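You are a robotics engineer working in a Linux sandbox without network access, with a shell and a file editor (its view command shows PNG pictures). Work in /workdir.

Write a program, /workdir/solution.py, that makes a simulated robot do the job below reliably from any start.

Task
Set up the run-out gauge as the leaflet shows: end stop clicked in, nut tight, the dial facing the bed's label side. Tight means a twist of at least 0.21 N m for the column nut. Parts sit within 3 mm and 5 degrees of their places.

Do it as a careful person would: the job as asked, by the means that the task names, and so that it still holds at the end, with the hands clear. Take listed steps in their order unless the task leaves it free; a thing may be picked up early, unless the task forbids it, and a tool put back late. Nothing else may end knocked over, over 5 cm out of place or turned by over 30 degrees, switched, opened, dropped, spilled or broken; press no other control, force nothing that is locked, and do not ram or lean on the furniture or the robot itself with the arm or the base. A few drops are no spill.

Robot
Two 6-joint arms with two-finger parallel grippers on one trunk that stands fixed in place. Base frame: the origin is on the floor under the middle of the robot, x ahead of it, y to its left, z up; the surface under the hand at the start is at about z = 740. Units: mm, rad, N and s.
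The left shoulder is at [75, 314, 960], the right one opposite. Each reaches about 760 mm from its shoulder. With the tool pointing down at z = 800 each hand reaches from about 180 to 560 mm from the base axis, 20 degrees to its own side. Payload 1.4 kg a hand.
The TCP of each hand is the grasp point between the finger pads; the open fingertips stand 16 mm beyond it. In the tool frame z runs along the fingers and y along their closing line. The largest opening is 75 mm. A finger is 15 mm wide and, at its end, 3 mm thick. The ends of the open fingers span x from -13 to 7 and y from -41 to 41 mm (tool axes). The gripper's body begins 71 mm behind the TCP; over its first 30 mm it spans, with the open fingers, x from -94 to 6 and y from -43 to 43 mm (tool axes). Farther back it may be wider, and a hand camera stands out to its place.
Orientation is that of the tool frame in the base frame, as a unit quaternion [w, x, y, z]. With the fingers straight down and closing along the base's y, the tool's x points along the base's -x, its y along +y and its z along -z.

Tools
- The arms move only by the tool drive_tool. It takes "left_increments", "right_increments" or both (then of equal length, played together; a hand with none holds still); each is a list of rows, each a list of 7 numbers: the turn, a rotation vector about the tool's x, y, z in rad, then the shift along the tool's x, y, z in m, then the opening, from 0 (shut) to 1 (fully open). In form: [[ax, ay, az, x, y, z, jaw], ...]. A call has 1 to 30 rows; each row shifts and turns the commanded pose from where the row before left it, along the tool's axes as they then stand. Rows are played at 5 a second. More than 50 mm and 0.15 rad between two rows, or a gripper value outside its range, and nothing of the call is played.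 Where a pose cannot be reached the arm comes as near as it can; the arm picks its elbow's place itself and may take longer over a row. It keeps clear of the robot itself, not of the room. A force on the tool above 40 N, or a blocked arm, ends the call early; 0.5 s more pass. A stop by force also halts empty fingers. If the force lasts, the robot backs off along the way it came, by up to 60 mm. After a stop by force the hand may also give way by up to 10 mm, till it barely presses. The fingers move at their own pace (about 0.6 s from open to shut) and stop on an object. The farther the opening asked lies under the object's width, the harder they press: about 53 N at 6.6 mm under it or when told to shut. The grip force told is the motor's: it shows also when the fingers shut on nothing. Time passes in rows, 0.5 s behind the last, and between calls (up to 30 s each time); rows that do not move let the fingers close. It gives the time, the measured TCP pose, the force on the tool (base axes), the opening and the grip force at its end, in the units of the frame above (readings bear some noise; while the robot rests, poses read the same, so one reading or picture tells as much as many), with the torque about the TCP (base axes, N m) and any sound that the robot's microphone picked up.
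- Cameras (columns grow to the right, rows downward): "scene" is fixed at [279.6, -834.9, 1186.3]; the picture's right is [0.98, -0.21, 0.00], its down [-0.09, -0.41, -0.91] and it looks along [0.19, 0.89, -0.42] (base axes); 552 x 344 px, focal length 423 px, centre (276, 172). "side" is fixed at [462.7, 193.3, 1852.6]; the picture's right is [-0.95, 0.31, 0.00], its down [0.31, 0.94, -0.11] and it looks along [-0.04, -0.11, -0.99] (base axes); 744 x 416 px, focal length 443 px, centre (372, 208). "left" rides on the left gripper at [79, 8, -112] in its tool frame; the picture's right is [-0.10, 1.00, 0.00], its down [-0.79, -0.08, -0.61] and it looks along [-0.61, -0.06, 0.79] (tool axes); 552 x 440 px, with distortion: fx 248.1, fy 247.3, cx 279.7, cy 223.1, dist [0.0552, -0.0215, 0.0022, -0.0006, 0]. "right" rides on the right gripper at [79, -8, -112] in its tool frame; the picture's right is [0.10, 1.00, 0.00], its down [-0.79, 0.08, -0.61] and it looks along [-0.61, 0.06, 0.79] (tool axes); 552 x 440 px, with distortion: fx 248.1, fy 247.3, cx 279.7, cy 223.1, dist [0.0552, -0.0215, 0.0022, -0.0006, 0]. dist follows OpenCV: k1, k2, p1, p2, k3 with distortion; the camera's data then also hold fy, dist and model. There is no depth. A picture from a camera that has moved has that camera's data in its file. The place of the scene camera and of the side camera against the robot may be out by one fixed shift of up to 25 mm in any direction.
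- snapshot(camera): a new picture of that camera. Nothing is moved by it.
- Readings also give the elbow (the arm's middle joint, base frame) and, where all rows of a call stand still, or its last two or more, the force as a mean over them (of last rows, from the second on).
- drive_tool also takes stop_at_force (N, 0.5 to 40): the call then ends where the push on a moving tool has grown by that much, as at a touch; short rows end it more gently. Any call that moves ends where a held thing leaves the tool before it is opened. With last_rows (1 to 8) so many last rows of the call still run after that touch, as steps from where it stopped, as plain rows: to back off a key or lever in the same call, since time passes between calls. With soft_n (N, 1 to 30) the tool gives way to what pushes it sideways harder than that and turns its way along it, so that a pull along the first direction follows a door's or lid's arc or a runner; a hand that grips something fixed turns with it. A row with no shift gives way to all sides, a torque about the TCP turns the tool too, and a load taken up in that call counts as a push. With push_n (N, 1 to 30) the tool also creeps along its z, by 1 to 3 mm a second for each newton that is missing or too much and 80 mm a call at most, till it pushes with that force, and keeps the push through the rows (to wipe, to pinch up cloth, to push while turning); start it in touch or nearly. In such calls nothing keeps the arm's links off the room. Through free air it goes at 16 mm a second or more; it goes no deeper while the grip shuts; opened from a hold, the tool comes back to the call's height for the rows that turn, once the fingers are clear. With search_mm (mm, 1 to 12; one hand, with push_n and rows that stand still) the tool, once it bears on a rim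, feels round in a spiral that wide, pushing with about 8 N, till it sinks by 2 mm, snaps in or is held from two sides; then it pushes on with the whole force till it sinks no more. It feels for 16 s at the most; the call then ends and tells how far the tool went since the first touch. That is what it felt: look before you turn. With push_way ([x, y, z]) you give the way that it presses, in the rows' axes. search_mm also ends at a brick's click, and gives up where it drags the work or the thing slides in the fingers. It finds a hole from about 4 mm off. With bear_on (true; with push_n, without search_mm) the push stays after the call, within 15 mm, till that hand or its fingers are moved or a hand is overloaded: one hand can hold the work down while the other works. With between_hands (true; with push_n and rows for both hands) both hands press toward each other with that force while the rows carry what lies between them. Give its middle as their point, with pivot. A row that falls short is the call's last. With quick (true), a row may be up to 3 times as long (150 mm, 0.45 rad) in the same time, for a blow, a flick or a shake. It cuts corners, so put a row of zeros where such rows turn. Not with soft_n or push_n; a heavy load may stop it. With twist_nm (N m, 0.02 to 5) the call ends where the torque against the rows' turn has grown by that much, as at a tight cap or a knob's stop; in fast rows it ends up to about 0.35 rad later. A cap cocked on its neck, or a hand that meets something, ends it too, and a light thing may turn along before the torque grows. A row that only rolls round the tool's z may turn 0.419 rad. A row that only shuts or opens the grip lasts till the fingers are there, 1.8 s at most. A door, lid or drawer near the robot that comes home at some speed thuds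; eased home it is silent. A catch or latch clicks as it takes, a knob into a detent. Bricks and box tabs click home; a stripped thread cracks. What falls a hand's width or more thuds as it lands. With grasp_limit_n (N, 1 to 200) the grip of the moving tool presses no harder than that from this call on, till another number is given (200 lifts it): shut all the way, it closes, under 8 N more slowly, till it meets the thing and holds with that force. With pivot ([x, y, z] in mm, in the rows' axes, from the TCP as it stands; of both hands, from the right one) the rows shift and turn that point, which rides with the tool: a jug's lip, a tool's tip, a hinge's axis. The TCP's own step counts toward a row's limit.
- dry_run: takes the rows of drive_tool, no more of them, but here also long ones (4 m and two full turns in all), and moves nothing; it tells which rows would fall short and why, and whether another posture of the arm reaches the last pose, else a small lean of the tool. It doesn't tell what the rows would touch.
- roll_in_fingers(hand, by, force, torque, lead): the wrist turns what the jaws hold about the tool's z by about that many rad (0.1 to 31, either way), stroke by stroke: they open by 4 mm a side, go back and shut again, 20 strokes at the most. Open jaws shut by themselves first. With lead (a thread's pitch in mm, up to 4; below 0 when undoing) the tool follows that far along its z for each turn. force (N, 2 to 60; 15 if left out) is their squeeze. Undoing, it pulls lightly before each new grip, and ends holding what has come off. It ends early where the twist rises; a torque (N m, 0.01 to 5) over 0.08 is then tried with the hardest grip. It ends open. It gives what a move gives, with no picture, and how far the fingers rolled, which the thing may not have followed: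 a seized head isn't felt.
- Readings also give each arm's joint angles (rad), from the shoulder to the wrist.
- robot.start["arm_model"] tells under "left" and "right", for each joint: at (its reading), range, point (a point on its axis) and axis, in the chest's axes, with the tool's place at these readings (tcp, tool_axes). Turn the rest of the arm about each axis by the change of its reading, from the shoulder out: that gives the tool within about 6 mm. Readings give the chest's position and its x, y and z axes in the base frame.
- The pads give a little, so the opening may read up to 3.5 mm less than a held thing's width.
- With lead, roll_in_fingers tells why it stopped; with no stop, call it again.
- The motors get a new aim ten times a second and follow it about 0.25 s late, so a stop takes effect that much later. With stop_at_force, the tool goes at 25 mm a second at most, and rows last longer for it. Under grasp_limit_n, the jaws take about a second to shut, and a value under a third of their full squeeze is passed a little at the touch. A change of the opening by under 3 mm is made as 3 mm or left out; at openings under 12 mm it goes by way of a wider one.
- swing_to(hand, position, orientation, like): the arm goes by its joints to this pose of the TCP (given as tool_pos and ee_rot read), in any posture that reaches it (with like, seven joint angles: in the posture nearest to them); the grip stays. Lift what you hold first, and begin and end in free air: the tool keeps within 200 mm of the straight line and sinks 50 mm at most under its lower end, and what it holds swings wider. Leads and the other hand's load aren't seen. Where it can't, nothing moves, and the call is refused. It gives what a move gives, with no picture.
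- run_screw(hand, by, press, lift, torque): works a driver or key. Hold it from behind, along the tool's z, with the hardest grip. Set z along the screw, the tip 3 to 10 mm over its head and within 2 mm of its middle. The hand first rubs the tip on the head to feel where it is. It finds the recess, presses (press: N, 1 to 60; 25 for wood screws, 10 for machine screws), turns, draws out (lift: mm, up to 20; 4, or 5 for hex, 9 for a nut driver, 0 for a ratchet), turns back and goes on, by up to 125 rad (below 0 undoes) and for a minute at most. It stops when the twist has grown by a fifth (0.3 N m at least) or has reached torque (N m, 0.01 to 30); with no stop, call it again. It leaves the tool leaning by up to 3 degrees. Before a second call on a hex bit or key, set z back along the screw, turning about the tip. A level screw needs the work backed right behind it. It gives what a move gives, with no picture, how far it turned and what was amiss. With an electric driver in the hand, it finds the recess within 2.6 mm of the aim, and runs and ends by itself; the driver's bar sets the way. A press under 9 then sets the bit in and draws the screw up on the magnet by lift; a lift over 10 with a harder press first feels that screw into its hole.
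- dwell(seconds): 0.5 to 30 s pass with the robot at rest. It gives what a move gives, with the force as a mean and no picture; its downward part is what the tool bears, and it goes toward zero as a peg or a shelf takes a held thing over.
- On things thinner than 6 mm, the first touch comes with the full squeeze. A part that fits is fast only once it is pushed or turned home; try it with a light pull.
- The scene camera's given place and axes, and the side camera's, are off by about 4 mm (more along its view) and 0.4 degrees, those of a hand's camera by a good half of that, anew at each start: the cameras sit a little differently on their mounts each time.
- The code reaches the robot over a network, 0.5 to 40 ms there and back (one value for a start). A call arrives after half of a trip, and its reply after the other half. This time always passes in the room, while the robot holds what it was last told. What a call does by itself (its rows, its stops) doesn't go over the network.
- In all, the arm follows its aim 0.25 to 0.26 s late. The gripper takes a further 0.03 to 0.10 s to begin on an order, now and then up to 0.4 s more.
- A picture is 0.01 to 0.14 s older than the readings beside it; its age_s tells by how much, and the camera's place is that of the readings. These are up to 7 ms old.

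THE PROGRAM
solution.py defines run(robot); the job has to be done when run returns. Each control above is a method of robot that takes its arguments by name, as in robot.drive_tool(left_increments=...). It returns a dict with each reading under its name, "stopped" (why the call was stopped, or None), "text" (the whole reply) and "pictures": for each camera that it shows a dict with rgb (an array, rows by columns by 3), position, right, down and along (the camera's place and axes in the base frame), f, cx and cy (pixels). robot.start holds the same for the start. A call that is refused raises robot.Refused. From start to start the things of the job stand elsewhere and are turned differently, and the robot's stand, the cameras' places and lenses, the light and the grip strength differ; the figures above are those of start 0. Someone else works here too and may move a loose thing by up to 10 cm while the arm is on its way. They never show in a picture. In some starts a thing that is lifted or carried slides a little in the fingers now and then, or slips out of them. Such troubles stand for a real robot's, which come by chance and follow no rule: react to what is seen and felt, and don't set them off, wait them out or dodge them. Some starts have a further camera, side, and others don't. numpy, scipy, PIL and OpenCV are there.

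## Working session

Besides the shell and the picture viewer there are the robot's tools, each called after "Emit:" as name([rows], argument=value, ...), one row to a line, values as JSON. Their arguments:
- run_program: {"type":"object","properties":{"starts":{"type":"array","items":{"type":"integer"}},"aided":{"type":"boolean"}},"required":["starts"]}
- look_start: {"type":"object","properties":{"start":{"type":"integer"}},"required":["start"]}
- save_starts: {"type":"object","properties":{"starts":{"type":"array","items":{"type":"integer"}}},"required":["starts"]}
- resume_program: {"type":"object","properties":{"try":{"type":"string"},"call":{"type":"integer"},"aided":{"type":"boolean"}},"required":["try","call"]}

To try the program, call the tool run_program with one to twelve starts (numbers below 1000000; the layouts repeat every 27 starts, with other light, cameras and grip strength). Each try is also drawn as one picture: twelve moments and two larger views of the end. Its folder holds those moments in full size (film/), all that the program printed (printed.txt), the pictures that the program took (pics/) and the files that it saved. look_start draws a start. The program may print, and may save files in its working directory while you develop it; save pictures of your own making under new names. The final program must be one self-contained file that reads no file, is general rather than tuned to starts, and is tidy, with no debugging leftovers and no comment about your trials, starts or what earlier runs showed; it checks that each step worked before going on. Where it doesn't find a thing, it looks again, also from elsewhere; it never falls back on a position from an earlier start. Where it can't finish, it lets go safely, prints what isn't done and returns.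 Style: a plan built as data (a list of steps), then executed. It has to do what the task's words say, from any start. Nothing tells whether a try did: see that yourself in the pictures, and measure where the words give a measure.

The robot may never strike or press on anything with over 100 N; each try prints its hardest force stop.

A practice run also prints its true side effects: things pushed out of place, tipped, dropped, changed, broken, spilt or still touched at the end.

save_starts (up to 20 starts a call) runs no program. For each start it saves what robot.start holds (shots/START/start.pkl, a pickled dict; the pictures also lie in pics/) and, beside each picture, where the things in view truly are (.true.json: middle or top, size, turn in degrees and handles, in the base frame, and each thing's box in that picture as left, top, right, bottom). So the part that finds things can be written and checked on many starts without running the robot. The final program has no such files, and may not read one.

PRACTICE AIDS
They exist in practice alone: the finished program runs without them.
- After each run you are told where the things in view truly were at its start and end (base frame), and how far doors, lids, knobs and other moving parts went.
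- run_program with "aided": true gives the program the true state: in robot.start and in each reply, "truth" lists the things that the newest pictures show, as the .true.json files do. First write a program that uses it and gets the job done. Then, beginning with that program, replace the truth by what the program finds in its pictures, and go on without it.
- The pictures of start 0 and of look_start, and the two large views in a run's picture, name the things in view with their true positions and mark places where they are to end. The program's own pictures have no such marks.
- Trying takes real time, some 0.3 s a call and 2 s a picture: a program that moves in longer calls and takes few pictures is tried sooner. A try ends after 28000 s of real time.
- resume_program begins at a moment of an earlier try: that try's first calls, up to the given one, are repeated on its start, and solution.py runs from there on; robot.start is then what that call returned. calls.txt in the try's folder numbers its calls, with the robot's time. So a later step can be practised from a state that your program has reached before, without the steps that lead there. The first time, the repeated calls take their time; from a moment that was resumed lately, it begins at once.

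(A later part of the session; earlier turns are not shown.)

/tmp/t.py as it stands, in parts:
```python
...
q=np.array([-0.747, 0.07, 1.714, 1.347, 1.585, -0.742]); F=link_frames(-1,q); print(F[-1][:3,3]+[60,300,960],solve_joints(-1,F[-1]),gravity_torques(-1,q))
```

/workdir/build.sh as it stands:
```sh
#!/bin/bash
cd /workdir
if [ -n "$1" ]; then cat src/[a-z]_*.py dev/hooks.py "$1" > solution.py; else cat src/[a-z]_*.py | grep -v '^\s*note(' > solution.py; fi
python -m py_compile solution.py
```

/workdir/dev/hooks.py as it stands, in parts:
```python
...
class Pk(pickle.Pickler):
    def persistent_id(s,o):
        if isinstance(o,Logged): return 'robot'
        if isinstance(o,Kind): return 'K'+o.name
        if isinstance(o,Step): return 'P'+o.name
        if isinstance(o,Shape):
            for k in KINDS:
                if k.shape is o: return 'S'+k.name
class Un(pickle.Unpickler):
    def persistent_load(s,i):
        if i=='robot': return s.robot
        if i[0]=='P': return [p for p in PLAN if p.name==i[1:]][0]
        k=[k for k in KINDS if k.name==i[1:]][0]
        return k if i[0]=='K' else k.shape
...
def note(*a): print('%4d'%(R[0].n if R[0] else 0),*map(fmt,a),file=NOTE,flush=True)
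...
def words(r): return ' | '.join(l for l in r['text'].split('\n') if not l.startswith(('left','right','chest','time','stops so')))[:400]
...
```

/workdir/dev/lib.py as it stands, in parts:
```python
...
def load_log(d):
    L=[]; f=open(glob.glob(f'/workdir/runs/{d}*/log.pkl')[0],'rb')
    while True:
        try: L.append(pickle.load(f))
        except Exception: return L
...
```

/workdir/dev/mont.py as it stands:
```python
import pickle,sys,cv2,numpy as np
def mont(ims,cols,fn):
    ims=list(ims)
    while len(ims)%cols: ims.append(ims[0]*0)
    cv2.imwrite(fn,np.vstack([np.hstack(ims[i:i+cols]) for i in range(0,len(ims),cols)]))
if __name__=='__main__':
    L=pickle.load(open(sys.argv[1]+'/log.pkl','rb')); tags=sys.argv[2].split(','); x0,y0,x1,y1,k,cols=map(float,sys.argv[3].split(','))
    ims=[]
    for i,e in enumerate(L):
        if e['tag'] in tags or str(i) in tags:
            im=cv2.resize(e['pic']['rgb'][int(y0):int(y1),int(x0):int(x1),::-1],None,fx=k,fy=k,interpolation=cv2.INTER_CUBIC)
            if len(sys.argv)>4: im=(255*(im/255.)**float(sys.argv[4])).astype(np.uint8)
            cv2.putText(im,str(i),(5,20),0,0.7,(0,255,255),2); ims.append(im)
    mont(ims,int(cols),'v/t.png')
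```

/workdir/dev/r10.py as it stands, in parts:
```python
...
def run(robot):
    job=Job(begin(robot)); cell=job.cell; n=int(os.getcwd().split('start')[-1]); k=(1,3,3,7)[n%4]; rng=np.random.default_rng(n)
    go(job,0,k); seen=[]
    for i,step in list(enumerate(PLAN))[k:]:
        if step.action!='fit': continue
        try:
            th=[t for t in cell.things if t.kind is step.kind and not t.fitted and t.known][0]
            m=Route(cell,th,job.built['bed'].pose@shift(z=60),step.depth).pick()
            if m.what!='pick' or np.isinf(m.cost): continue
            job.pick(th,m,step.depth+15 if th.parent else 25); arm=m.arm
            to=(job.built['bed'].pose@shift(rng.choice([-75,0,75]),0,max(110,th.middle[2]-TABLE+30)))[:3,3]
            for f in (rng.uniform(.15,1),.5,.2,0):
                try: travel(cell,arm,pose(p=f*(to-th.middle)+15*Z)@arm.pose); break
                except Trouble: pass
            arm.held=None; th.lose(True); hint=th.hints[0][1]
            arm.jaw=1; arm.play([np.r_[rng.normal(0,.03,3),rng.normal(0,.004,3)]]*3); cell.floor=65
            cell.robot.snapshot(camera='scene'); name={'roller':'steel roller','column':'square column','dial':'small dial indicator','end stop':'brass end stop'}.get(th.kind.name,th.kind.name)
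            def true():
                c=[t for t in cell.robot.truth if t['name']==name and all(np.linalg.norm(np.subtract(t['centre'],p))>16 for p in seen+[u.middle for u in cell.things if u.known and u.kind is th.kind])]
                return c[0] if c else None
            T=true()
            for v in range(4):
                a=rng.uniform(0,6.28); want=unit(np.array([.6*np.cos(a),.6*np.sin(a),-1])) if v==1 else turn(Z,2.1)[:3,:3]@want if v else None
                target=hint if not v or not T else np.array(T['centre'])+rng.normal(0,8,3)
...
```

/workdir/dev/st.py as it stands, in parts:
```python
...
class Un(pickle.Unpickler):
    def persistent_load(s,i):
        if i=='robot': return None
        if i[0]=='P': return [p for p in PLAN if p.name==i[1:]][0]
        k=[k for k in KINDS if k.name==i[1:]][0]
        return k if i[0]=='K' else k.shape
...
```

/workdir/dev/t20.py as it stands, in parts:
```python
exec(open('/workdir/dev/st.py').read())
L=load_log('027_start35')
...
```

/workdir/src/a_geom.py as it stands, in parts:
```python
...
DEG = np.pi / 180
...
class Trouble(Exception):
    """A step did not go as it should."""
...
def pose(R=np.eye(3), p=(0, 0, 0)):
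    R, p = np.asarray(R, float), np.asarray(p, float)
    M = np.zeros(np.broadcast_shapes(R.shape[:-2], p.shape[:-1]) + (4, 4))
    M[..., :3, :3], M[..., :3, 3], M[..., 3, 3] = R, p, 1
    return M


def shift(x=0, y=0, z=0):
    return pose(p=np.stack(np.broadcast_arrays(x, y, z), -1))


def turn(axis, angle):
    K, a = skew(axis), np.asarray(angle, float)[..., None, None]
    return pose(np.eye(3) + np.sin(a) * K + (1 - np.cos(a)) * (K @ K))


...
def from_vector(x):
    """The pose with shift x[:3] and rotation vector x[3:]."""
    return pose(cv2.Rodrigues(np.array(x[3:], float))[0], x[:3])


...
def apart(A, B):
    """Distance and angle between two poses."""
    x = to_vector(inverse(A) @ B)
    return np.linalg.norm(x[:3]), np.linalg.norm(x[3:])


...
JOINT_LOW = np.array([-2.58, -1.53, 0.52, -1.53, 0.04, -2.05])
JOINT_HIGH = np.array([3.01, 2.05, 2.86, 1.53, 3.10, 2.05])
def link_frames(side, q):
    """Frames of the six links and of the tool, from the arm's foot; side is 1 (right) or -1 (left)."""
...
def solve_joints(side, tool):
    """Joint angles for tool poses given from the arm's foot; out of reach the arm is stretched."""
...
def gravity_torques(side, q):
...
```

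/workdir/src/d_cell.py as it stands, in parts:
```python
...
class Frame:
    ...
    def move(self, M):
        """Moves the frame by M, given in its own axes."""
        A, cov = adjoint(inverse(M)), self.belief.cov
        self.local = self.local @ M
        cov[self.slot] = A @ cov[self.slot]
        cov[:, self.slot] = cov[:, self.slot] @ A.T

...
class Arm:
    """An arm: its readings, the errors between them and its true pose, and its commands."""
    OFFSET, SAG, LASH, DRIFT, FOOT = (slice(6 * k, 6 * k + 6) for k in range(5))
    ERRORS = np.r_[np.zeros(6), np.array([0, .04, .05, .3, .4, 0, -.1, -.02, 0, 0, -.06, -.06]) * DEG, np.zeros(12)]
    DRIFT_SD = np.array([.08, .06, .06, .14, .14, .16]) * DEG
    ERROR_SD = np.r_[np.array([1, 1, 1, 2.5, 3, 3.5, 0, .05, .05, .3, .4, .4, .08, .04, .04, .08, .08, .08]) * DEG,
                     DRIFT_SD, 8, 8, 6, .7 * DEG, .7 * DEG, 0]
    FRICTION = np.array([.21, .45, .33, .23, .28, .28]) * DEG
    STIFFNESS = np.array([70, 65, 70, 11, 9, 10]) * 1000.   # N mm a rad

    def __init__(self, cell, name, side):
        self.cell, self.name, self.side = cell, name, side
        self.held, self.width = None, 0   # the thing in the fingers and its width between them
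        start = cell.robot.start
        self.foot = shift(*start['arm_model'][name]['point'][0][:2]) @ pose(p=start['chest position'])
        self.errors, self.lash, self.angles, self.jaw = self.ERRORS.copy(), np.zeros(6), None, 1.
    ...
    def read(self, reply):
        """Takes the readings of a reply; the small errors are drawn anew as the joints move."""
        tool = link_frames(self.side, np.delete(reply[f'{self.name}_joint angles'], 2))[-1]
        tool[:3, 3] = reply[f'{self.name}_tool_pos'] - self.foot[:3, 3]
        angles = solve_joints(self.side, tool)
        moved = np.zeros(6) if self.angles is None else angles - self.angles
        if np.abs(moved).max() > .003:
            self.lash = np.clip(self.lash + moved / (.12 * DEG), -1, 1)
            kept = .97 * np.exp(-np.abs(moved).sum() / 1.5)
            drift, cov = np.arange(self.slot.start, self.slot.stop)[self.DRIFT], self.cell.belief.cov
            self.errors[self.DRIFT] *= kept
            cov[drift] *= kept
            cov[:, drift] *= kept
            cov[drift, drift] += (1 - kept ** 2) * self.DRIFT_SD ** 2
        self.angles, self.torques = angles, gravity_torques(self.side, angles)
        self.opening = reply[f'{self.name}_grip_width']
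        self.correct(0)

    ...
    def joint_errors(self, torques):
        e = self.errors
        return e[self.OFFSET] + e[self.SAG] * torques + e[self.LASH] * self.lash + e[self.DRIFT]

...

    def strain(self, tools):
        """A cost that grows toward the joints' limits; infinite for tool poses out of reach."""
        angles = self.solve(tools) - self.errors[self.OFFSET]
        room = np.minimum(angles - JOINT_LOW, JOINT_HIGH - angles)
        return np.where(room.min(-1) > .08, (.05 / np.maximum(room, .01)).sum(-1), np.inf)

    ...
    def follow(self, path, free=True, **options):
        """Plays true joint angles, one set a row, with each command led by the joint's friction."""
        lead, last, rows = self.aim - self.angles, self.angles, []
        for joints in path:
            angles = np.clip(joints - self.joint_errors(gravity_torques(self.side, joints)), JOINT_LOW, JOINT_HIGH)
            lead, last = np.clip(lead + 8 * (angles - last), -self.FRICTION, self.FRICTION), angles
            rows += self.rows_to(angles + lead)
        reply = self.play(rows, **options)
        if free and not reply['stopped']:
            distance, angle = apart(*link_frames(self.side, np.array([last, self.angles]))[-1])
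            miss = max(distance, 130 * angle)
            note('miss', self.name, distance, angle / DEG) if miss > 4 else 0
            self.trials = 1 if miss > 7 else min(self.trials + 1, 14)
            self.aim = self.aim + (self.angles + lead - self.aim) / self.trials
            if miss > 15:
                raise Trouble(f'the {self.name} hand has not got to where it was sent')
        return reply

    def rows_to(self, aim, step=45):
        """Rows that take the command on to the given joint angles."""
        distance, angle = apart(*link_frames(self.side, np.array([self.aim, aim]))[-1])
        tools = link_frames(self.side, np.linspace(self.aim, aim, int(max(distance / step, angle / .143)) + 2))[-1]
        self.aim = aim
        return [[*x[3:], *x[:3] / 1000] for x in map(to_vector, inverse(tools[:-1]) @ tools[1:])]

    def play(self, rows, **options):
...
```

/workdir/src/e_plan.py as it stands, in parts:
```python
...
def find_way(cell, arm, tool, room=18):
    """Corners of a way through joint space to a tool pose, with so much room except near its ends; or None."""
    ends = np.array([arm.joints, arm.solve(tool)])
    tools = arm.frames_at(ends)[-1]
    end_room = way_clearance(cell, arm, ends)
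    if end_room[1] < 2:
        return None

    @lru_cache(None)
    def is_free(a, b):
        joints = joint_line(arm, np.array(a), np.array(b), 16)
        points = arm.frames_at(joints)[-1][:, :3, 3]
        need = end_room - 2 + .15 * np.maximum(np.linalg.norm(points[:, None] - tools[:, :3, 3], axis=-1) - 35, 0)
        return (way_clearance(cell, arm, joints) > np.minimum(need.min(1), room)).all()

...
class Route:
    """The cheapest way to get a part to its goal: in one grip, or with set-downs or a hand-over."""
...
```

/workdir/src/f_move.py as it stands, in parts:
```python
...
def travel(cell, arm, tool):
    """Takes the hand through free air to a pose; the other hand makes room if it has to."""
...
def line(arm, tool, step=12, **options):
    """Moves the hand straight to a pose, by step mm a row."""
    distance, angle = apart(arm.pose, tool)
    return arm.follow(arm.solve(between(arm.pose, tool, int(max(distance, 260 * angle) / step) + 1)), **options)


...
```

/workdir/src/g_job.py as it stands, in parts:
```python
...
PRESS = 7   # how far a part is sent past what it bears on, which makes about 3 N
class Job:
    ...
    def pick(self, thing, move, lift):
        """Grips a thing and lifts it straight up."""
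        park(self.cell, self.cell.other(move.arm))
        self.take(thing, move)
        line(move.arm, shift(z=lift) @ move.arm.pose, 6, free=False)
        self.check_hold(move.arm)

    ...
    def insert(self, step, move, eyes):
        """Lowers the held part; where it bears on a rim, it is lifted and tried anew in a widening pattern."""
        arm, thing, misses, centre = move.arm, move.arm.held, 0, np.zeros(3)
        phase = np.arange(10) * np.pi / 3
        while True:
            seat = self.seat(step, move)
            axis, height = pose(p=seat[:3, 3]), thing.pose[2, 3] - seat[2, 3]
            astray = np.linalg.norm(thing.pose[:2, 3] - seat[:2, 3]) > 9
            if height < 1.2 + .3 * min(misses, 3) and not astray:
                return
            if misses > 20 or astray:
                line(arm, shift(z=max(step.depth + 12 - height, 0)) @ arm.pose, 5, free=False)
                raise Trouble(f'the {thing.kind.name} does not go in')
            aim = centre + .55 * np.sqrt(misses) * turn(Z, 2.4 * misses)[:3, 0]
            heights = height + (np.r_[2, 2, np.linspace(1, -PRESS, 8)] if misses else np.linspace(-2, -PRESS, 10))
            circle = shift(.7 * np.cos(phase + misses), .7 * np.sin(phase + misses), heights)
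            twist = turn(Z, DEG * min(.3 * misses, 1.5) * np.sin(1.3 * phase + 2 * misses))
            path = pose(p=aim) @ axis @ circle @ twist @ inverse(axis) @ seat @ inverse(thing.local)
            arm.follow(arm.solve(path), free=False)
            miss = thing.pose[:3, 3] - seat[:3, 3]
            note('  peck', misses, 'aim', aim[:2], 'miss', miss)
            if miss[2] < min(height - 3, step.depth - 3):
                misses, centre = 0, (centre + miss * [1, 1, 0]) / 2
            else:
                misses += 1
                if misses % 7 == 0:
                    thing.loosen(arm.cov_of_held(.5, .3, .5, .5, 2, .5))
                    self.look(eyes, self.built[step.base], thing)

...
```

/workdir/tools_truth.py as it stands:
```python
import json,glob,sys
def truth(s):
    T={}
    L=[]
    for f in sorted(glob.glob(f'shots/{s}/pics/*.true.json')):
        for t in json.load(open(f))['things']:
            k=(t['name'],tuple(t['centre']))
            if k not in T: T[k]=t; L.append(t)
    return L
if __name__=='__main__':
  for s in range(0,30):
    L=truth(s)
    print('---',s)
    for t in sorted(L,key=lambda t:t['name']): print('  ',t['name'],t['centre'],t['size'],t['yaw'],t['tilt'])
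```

```bash
cd /workdir && cat > dev/t25.py <<'E'
exec(open('/workdir/dev/lib.py').read())
for d in sys.argv[1:]:
  L=load_log(d); st=L[0][2]
  for h in('left','right'):
    side=-1 if h=='left' else 1; foot=shift(*st['arm_model'][h]['point'][0][:2])@pose(p=st['chest position'])
    def meas(r):
        T=link_frames(side,np.delete(r[h+'_joint angles'],2))[-1]; T[:3,3]=r[h+'_tool_pos']-foot[:3,3]; return T
    C=meas(st); E=[]; S=[]; G=[]; s=np.zeros(6); q=solve_joints(side,C)
    for name,kw,r in L:
        if name=='drive_tool' and h+'_increments' in kw:
            rows=np.array(kw[h+'_increments'])
            for row in rows:
                C=C@from_vector(np.r_[row[3:6]*1000,row[:3]]); q2=solve_joints(side,C); s=np.clip(s+(q2-q)/(1.2*Arm.FRICTION),-1,1); q=q2
            if r['stopped'] or 'out of reach' in r['text']: break
            if np.linalg.norm(rows[:,3:6],axis=1).sum()>.03 and len(rows)!=10 and q[2]>.9: E.append(q-solve_joints(side,meas(r))); S.append(s); G.append(gravity_torques(side,q))
    E,S,G=np.array(E)/DEG,np.array(S),np.array(G); out=[]; res=[]
    for j in range(6):
        A=np.c_[S[:,j],np.ones(len(E)),G[:,j],np.linspace(0,1,len(E))]; w=np.ones(len(E))
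        for _ in range(8):
            x=np.linalg.lstsq(A*w[:,None],E[:,j]*w,rcond=None)[0]; e=E[:,j]-A@x; w=1/np.sqrt(1+(e/.2)**2)
        out.append(x[0]); res.append(np.median(np.abs(e))*1.5)
    print(d,h[0],len(E),np.array(out),np.array(res))
E
OMP_NUM_THREADS=1 python dev/t25.py 027_start32 027_start35 028_start28 028_start44 028_start45 028_start50 029_start59 029_start58
```

```text
027_start32 l 65 [0.1  0.41 0.26 0.15 0.19 0.14] [0.16 0.34 0.41 0.4  0.19 0.24]
027_start32 r 41 [0.02 0.34 0.17 0.16 0.29 0.21] [0.16 0.24 0.24 0.28 0.18 0.19]
027_start35 l 69 [0.15 0.37 0.2  0.15 0.17 0.24] [0.13 0.34 0.38 0.24 0.13 0.15]
027_start35 r 62 [0.08 0.37 0.33 0.11 0.16 0.24] [0.22 0.25 0.26 0.27 0.17 0.23]
028_start28 l 45 [0.14 0.4  0.15 0.16 0.17 0.17] [0.19 0.26 0.31 0.25 0.16 0.23]
028_start28 r 48 [0.15 0.35 0.24 0.22 0.22 0.24] [0.18 0.3  0.28 0.31 0.15 0.17]
028_start44 l 52 [0.07 0.45 0.24 0.38 0.18 0.14] [0.17 0.2  0.55 0.32 0.14 0.22]
028_start44 r 45 [0.18 0.37 0.33 0.2  0.21 0.06] [0.3  0.23 0.42 0.43 0.24 0.27]
028_start45 l 53 [0.07 0.4  0.42 0.25 0.18 0.18] [0.18 0.3  0.63 0.39 0.18 0.19]
028_start45 r 48 [0.18 0.49 0.12 0.21 0.14 0.21] [0.17 0.25 0.39 0.41 0.12 0.22]
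028_start50 l 22 [0.08 0.26 0.35 0.2  0.16 0.16] [0.13 0.14 0.2  0.14 0.17 0.13]
028_start50 r 54 [0.28 0.14 0.34 0.05 0.32 0.21] [0.18 0.32 0.32 0.31 0.21 0.24]
029_start59 l 36 [0.11 0.46 0.23 0.15 0.16 0.16] [0.11 0.22 0.35 0.19 0.12 0.17]
029_start59 r 24 [0.09 0.38 0.4  0.13 0.2  0.11] [0.1  0.18 0.11 0.15 0.15 0.12]
029_start58 l 14 [0.27 0.29 0.01 0.14 0.19 0.3 ] [0.14 0.14 0.25 0.19 0.06 0.1 ]
029_start58 r 20 [0.15 0.4  0.44 0.1  0.21 0.13] [0.22 0.15 0.38 0.31 0.15 0.25]
```

```bash
cd /workdir && python - <<'E'
p='src/d_cell.py'; s=open(p).read()
s=s.replace("[.21, .45, .33, .23, .28, .28]","[.17, .41, .29, .2, .22, .22]")
s=s.replace('''            self.trials = 1 if miss > 7 else min(self.trials + 1, 14)
            self.aim = self.aim + (self.angles + lead - self.aim) / self.trials
            if miss > 15:
                raise Trouble(f'the {self.name} hand has not got to where it was sent')
''','''            if miss > 15:
                self.reset()
                raise Trouble(f'the {self.name} hand has not got to where it was sent')
            self.trials = 2 if miss > 7 else min(self.trials + 1, 12)
            self.aim = self.aim + (self.angles + lead - self.aim) / self.trials
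''')
s=s.replace('''    def rows_to(self, aim, step=45):''','''    def reset(self):
        """Commands the very pose that is read, since rows only add to the standing command."""
        readings = (self.reply[f'{self.name}_{key}'] for key in ('tool_pos', 'ee_rot', 'joint angles'))
        position, orientation, like = ([*map(float, values)] for values in readings)
        with suppress(self.cell.robot.Refused):
            self.read(self.cell.robot.swing_to(hand=self.name, position=position, orientation=orientation, like=like))
        self.aim, self.trials = self.angles, 2

    def rows_to(self, aim, step=45):''')
s=s.replace("        self.opening = reply[f'{self.name}_grip_width']\n","        self.reply, self.opening = reply, reply[f'{self.name}_grip_width']\n")
open(p,'w').write(s)
p='src/e_plan.py'; s=open(p).read()
s=s.replace("    if end_room[1] < 2:\n","    if end_room[1] < 2 or np.isinf(arm.strain(tool, .02)):\n")
open(p,'w').write(s)
p='src/d_cell.py'; s=open(p).read()
s=s.replace("def strain(self, tools):","def strain(self, tools, margin=.08):").replace("room.min(-1) > .08,","room.min(-1) > margin,")
s=s.replace('''            angles = np.clip(joints - self.joint_errors(gravity_torques(self.side, joints)), JOINT_LOW, JOINT_HIGH)
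''','''            wanted = joints - self.joint_errors(gravity_torques(self.side, joints))
            angles = np.clip(wanted, JOINT_LOW, JOINT_HIGH)
            if apart(*link_frames(self.side, np.array([wanted, angles]))[-1])[0] > 12:
                raise Trouble(f'a place is out of the {self.name} arm\\'s reach')
''').replace("f'a place is out of the {self.name} arm\\'s reach'","f'the {self.name} arm does not reach so far'")
open(p,'w').write(s)
p='src/g_job.py'; s=open(p).read()
s=s.replace('''            aim = centre + .55 * np.sqrt(misses) * turn(Z, 2.4 * misses)[:3, 0]
            heights = height + (np.r_[2, 2, np.linspace(1, -PRESS, 8)]''','''            aim = .4 * np.sqrt(misses) * turn(Z, 2.4 * misses)[:3, 0]
            heights = height + (np.r_[3, 3, np.linspace(1, -PRESS, 8)]''')
s=s.replace("path = pose(p=aim) @ axis","path = pose(p=aim - bias) @ axis").replace("misses, centre = move.arm","misses, bias = move.arm")
s=s.replace('''            note('  peck', misses, 'aim', aim[:2], 'miss', miss)
            if miss[2] < min(height - 3, step.depth - 3):
                misses, centre = 0, (centre + miss * [1, 1, 0]) / 2
''','''            note('  peck', misses, 'aim', (aim - bias)[:2], 'miss', miss)
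            bias = .75 * bias + .4 * (miss - aim) * [1, 1, 0]
            if miss[2] < min(height - 3, step.depth - 3):
                misses = 0
''')
open(p,'w').write(s)
p='dev/r10.py'; s=open(p).read()
s=s.replace("arm.jaw=1; arm.play([np.r_[rng.normal(0,.03,3),rng.normal(0,.004,3)]]*3); cell.floor=65","""arm.jaw=1; cell.floor=65
            with suppress(Trouble): line(arm,pose(p=rng.normal(0,12,3)*[1,1,0]+8*Z)@arm.pose@turn(Z,rng.normal(0,.1)),8)
            if i%2: p0=arm.pose; t0=arm.reply['time']; arm.reset(); note('reset',arm.pose[:3,3]-p0[:3,3],apart(p0,arm.pose)[1]/DEG,arm.reply['time']-t0,words(arm.reply)[:100])""")
s=s.replace("try: travel(cell,arm,pose(p=f*(to-th.middle)+15*Z)@arm.pose); break","try: travel(cell,arm,pose(p=f*(to-th.middle)+25*Z)@arm.pose@from_vector(np.r_[0,0,0,rng.normal(0,.25*f,3)])); break")
s=s.replace("m=Route(cell,th,job.built['bed'].pose@shift(z=60),step.depth).pick()","r=Route(cell,th,th.pose,step.depth); r.to_go={a:th.kind.costs for a in cell.arms}; cell.floor=0; m=r.pick()")
s=s.replace("for f in (rng.uniform(.15,1),.5,.2,0)","for f in (*rng.uniform(.15,1,4),.5,.2,0)").replace("k=(1,3,3,7)[n%4]","k=(1,3,3,5)[n%4]")
open(p,'w').write(s)
p='dev/hooks.py'; s=open(p).read()
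s=s.replace("        if isinstance(o,Kind): return","        if isinstance(o,dict) and 'left_tool_pos' in o: return 'reply'\n        if isinstance(o,Kind): return").replace("        if i=='robot': return s.robot\n","        if i=='robot': return s.robot\n        if i=='reply': return s.robot.start\n")
open(p,'w').write(s)
p='dev/st.py'; s=open(p).read()
s=s.replace("if i=='robot': return None","if i in('robot','reply'): return None")
open(p,'w').write(s)
E
./build.sh dev/r10.py; dev/all.sh | grep -v ' ok ' | cut -c1-200
```

```text
(no output)
```

Emit:
run_program(starts=[64,65,66,67,62], aided=true)

```text
start 64: the program ran to its end; ended at 445 s after 351 calls; force stops 0; side effects: none; picture: runs/030_start64/film.png
truly, at the start (base frame, mm): gauge bed middle [471.0, 3.0, 763.0], turned -83.0 degrees; roller stand middle [343.0, 291.0, 760.0], turned -88.0 degrees; roller stand middle [413.0, 413.0, 760.0], turned 122.0 degrees; steel roller middle [428.0, 255.0, 775.0], turned -113.0 degrees; steel roller middle [471.0, 237.0, 775.0], turned -113.0 degrees; steel roller middle [513.0, 219.0, 775.0], turned -113.0 degrees; steel roller middle [556.0, 201.0, 775.0], turned -113.0 degrees; square column middle [510.0, -325.0, 808.0], turned -92.0 degrees; test bar middle [312.0, -52.0, 764.0], turned -92.0 degrees; dial arm middle [608.0, -181.0, 747.0], turned -172.0 degrees; small dial indicator middle [327.0, -328.0, 749.0], turned -97.0 degrees; brass end stop middle [513.0, -263.0, 805.0], turned -92.0 degrees; column nut middle [437.0, -248.0, 747.0], turned 75.0 degrees; long spacer middle [307.0, -546.0, 751.0], turned -96.0 degrees; short spacer middle [379.0, -533.0, 746.0], turned -96.0 degrees; long spacer middle [300.0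, -615.0, 751.0], turned -96.0 degrees
truly, at the end (base frame, mm): 
DONE

start 65: the program ran to its end; ended at 490 s after 374 calls; force stops 0; side effects: none; picture: runs/030_start65/film.png
truly, at the start (base frame, mm): gauge bed middle [452.0, 56.0, 763.0], turned -94.0 degrees; roller stand middle [355.0, 271.0, 760.0], turned -82.0 degrees; roller stand middle [376.0, 364.0, 760.0], turned 12.0 degrees; steel roller middle [491.0, 281.0, 775.0], turned -87.0 degrees; steel roller middle [537.0, 284.0, 775.0], turned -87.0 degrees; steel roller middle [583.0, 286.0, 775.0], turned -87.0 degrees; steel roller middle [629.0, 289.0, 775.0], turned -87.0 degrees; square column middle [473.0, -209.0, 808.0], turned -101.0 degrees; test bar middle [302.0, -23.0, 764.0], turned -121.0 degrees; dial arm middle [420.0, -348.0, 747.0], turned -118.0 degrees; small dial indicator middle [598.0, -36.0, 749.0], turned -95.0 degrees; brass end stop middle [485.0, -148.0, 805.0], turned -101.0 degrees; column nut middle [652.0, -247.0, 747.0], turned -120.0 degrees; nylon bar rest middle [303.0, -23.0, 753.0], turned -121.0 degrees; nylon gauge holder middle [473.0, -209.0, 761.0], turned -101.0 degrees; short spacer middle [383.0, -459.0, 746.0], turned -95.0 degrees
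truly, at the end (base frame, mm): gauge bed middle [452.0, 56.0, 763.0], turned -94.0 degrees; roller stand middle [434.0, 132.0, 778.0], turned -94.0 degrees; roller stand middle [425.0, -18.0, 778.0], turned -94.0 degrees; steel roller middle [493.0, 103.0, 774.0], turned -165.0 degrees; steel roller middle [130.0, 111.0, 62.0], turned 45.0 degrees; steel roller middle [562.0, 220.0, 756.0], turned 126.0 degrees; steel roller middle [495.0, 225.0, 756.0], turned 152.0 degrees; square column middle [362.0, -97.0, 749.0], turned -101.0 degrees; test bar middle [368.0, 18.0, 744.0], turned -100.0 degrees; dial arm middle [497.0, -43.0, 765.0], turned -154.0 degrees; small dial indicator middle [560.0, -27.0, 749.0], turned -91.0 degrees; brass end stop middle [408.0, -80.0, 765.0], turned -33.0 degrees; column nut middle [399.0, 16.0, 765.0], turned -71.0 degrees; nylon gauge holder middle [473.0, -210.0, 761.0], turned -102.0 degrees; leaflet middle [772.0, 75.0, 873.0], turned -94.0 degrees; nylon bar rest middle [300.0, -23.0, 753.0], turned -121.0 degrees
DONE

start 66: the program ran to its end; ended at 489 s after 381 calls; force stops 0; side effects: none; picture: runs/030_start66/film.png
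truly, at the start (base frame, mm): gauge bed middle [552.0, 131.0, 763.0], turned -76.0 degrees; roller stand middle [363.0, 336.0, 760.0], turned -25.0 degrees; roller stand middle [391.0, 448.0, 760.0], turned 135.0 degrees; steel roller middle [449.0, 348.0, 775.0], turned -83.0 degrees; steel roller middle [495.0, 354.0, 775.0], turned -83.0 degrees; steel roller middle [540.0, 360.0, 775.0], turned -83.0 degrees; steel roller middle [586.0, 365.0, 775.0], turned -83.0 degrees; square column middle [606.0, -167.0, 808.0], turned -63.0 degrees; test bar middle [417.0, 82.0, 764.0], turned -77.0 degrees; dial arm middle [394.0, -254.0, 747.0], turned -174.0 degrees; small dial indicator middle [433.0, -100.0, 749.0], turned -75.0 degrees; brass end stop middle [578.0, -111.0, 805.0], turned -63.0 degrees; column nut middle [473.0, -311.0, 747.0], turned -78.0 degrees; nylon bar rest middle [417.0, 82.0, 753.0], turned -77.0 degrees; nylon gauge holder middle [606.0, -167.0, 761.0], turned -63.0 degrees; nylon roller holder middle [517.0, 357.0, 760.0], turned -83.0 degrees
truly, at the end (base frame, mm): gauge bed middle [552.0, 131.0, 763.0], turned -76.0 degrees; roller stand middle [513.0, 199.0, 778.0], turned -76.0 degrees; roller stand middle [549.0, 53.0, 778.0], turned 103.0 degrees; steel roller middle [553.0, 178.0, 774.0], turned 0.0 degrees; steel roller middle [552.0, 84.0, 774.0], turned 149.0 degrees; steel roller middle [685.0, 151.0, 756.0], turned -98.0 degrees; steel roller middle [555.0, 110.0, 774.0], turned 54.0 degrees; square column middle [545.0, -70.0, 749.0], turned 34.0 degrees; test bar middle [450.0, 79.0, 744.0], turned -80.0 degrees; dial arm middle [516.0, -127.0, 754.0], turned -148.0 degrees; small dial indicator middle [434.0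, -107.0, 749.0], turned -72.0 degrees; brass end stop middle [629.0, -61.0, 748.0], turned 50.0 degrees; column nut middle [481.0, -189.0, 747.0], turned -8.0 degrees; nylon gauge holder middle [605.0, -168.0, 761.0], turned -64.0 degrees; nylon bar rest middle [416.0, 82.0, 753.0], turned -78.0 degrees; nylon roller holder middle [515.0, 356.0, 760.0], turned -82.0 degrees
fit the first stand: the roller stand is not where it was; trying again
DONE

start 67: the program ran to its end; ended at 470 s after 359 calls; force stops 0; side effects: none; picture: runs/030_start67/film.png
truly, at the start (base frame, mm): gauge bed middle [482.0, 116.0, 763.0], turned -85.0 degrees; roller stand middle [303.0, 260.0, 760.0], turned -29.0 degrees; roller stand middle [259.0, 398.0, 760.0], turned 82.0 degrees; steel roller middle [400.0, 340.0, 775.0], turned -90.0 degrees; steel roller middle [446.0, 340.0, 775.0], turned -90.0 degrees; steel roller middle [492.0, 341.0, 775.0], turned -90.0 degrees; steel roller middle [538.0, 341.0, 775.0], turned -90.0 degrees; square column middle [442.0, -164.0, 808.0], turned -97.0 degrees; test bar middle [322.0, 86.0, 764.0], turned -94.0 degrees; dial arm middle [688.0, -243.0, 747.0], turned -144.0 degrees; small dial indicator middle [332.0, -192.0, 749.0], turned 158.0 degrees; brass end stop middle [449.0, -102.0, 805.0], turned -97.0 degrees; column nut middle [531.0, -179.0, 747.0], turned -105.0 degrees; long spacer middle [433.0, -491.0, 751.0], turned -83.0 degrees; nylon bar rest middle [322.0, 86.0, 753.0], turned -94.0 degrees; nylon roller holder middle [469.0, 341.0, 760.0], turned -90.0 degrees
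truly, at the end (base frame, mm): gauge bed middle [482.0, 116.0, 763.0], turned -85.0 degrees; roller stand middle [467.0, 39.0, 778.0], turned -85.0 degrees; roller stand middle [453.0, 188.0, 778.0], turned 95.0 degrees; steel roller middle [470.0, 190.0, 793.0], turned -85.0 degrees; steel roller middle [437.0, 187.0, 793.0], turned -85.0 degrees; steel roller middle [491.0, 261.0, 774.0], turned -92.0 degrees; steel roller middle [562.0, 214.0, 756.0], turned -109.0 degrees; square column middle [549.0, -80.0, 749.0], turned -103.0 degrees; test bar middle [313.0, 17.0, 744.0], turned -103.0 degrees; dial arm middle [688.0, -243.0, 747.0], turned -144.0 degrees; small dial indicator middle [444.0, -38.0, 767.0], turned 129.0 degrees; brass end stop middle [497.0, -90.0, 748.0], turned -119.0 degrees; column nut middle [494.0, -166.0, 747.0], turned 59.0 degrees; nylon gauge holder middle [441.0, -167.0, 761.0], turned -96.0 degrees; nylon bar rest middle [273.0, 75.0, 753.0], turned -83.0 degrees; leaflet middle [716.0, 113.0, 873.0], turned -81.0 degrees
DONE

start 62: the program ran to its end; ended at 484 s after 365 calls; force stops 0; side effects: none; picture: runs/030_start62/film.png
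truly, at the start (base frame, mm): gauge bed middle [494.0, 68.0, 763.0], turned -78.0 degrees; roller stand middle [370.0, 426.0, 760.0], turned 21.0 degrees; roller stand middle [553.0, 383.0, 760.0], turned -20.0 degrees; steel roller middle [405.0, 286.0, 775.0], turned -94.0 degrees; steel roller middle [451.0, 283.0, 775.0], turned -94.0 degrees; steel roller middle [497.0, 280.0, 775.0], turned -94.0 degrees; steel roller middle [543.0, 277.0, 775.0], turned -94.0 degrees; square column middle [651.0, -253.0, 808.0], turned -93.0 degrees; test bar middle [339.0, -43.0, 764.0], turned -78.0 degrees; dial arm middle [413.0, -288.0, 747.0], turned -173.0 degrees; small dial indicator middle [541.0, -182.0, 749.0], turned -76.0 degrees; brass end stop middle [655.0, -191.0, 805.0], turned -93.0 degrees; column nut middle [586.0, -363.0, 747.0], turned -84.0 degrees; long spacer middle [438.0, -533.0, 751.0], turned -87.0 degrees; long spacer middle [441.0, -603.0, 751.0], turned -87.0 degrees; short spacer middle [507.0, -510.0, 746.0], turned -87.0 degrees
truly, at the end (base frame, mm): gauge bed middle [494.0, 68.0, 763.0], turned -78.0 degrees; roller stand middle [456.0, 137.0, 778.0], turned 103.0 degrees; roller stand middle [489.0, -10.0, 778.0], turned -78.0 degrees; steel roller middle [474.0, 25.0, 774.0], turned 151.0 degrees; steel roller middle [456.0, 226.0, 756.0], turned -25.0 degrees; steel roller middle [513.0, 108.0, 774.0], turned 150.0 degrees; steel roller middle [503.0, 236.0, 756.0], turned -81.0 degrees; square column middle [629.0, -192.0, 778.0], turned -108.0 degrees; test bar middle [364.0, -51.0, 744.0], turned -77.0 degrees; dial arm middle [457.0, -186.0, 747.0], turned 164.0 degrees; small dial indicator middle [504.0, -111.0,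 749.0], turned -72.0 degrees; brass end stop middle [556.0, -30.0, 793.0], turned -91.0 degrees; column nut middle [422.0, -121.0, 754.0], turned 177.0 degrees; nylon gauge holder middle [663.0, -257.0, 761.0], turned -104.0 degrees; nylon bar rest middle [335.0, -44.0, 753.0], turned -77.0 degrees; short spacer middle [507.0, -510.0, 746.0], turned -87.0 degrees
DONE
```

```bash
cd /workdir && wc -l src/* && ls dev runs | head -120
```

```text
   160 src/a_geom.py
   319 src/b_shape.py
   187 src/c_vision.py
   500 src/d_cell.py
   378 src/e_plan.py
    67 src/f_move.py
   467 src/g_job.py
  2078 total
dev:
all.sh
armfit.py
ba.py
ba1.pkl
ba1.py
ba2.py
ba3.pkl
ba3.py
ba4.pkl
ba4.py
ba5.py
ba6.pkl
ba6.py
c1.py
draw.py
e1.py
e2.py
e3.py
e4.py
f1.py
g1.py
g2.py
geo.json
geo.py
harness.py
hooks.py
k1.py
k2.py
kin.py
l1.py
lib.py
mont.py
n.sh
ov.py
p1.py
p2.py
poses19.pkl
r1.py
r10.py
r2.py
r3.py
r4.py
r5.py
r6.py
r7.py
raw.py
s.py
s1.py
sim.py
st.py
t1.py
t2.py
t20.py
t21.py
t22.py
t23.py
t24.py
t25.py
t3.py
t4.py
t5.py
t6.py
top.py
txt.py
vis.py
why.py

runs:
003_start1
004_start0
005_start0
006_start0
007_start19
008_start19
009_start1
009_start2
009_start3
010_start1
011_start0
011_start10
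011_start13
011_start19
011_start23
012_start3
013_start3
014_start3
015_start3
016_start3
017_start3
018_start3
019_start3
020_start3
021_start3
022_start3
023_start3
024_start3
025_start3
026_start3
027_start32
027_start35
028_start28
028_start36
028_start42
028_start44
028_start45
028_start50
029_start56
029_start57
029_start58
029_start59
029_start61
030_start62
030_start64
030_start65
030_start66
030_start67
```

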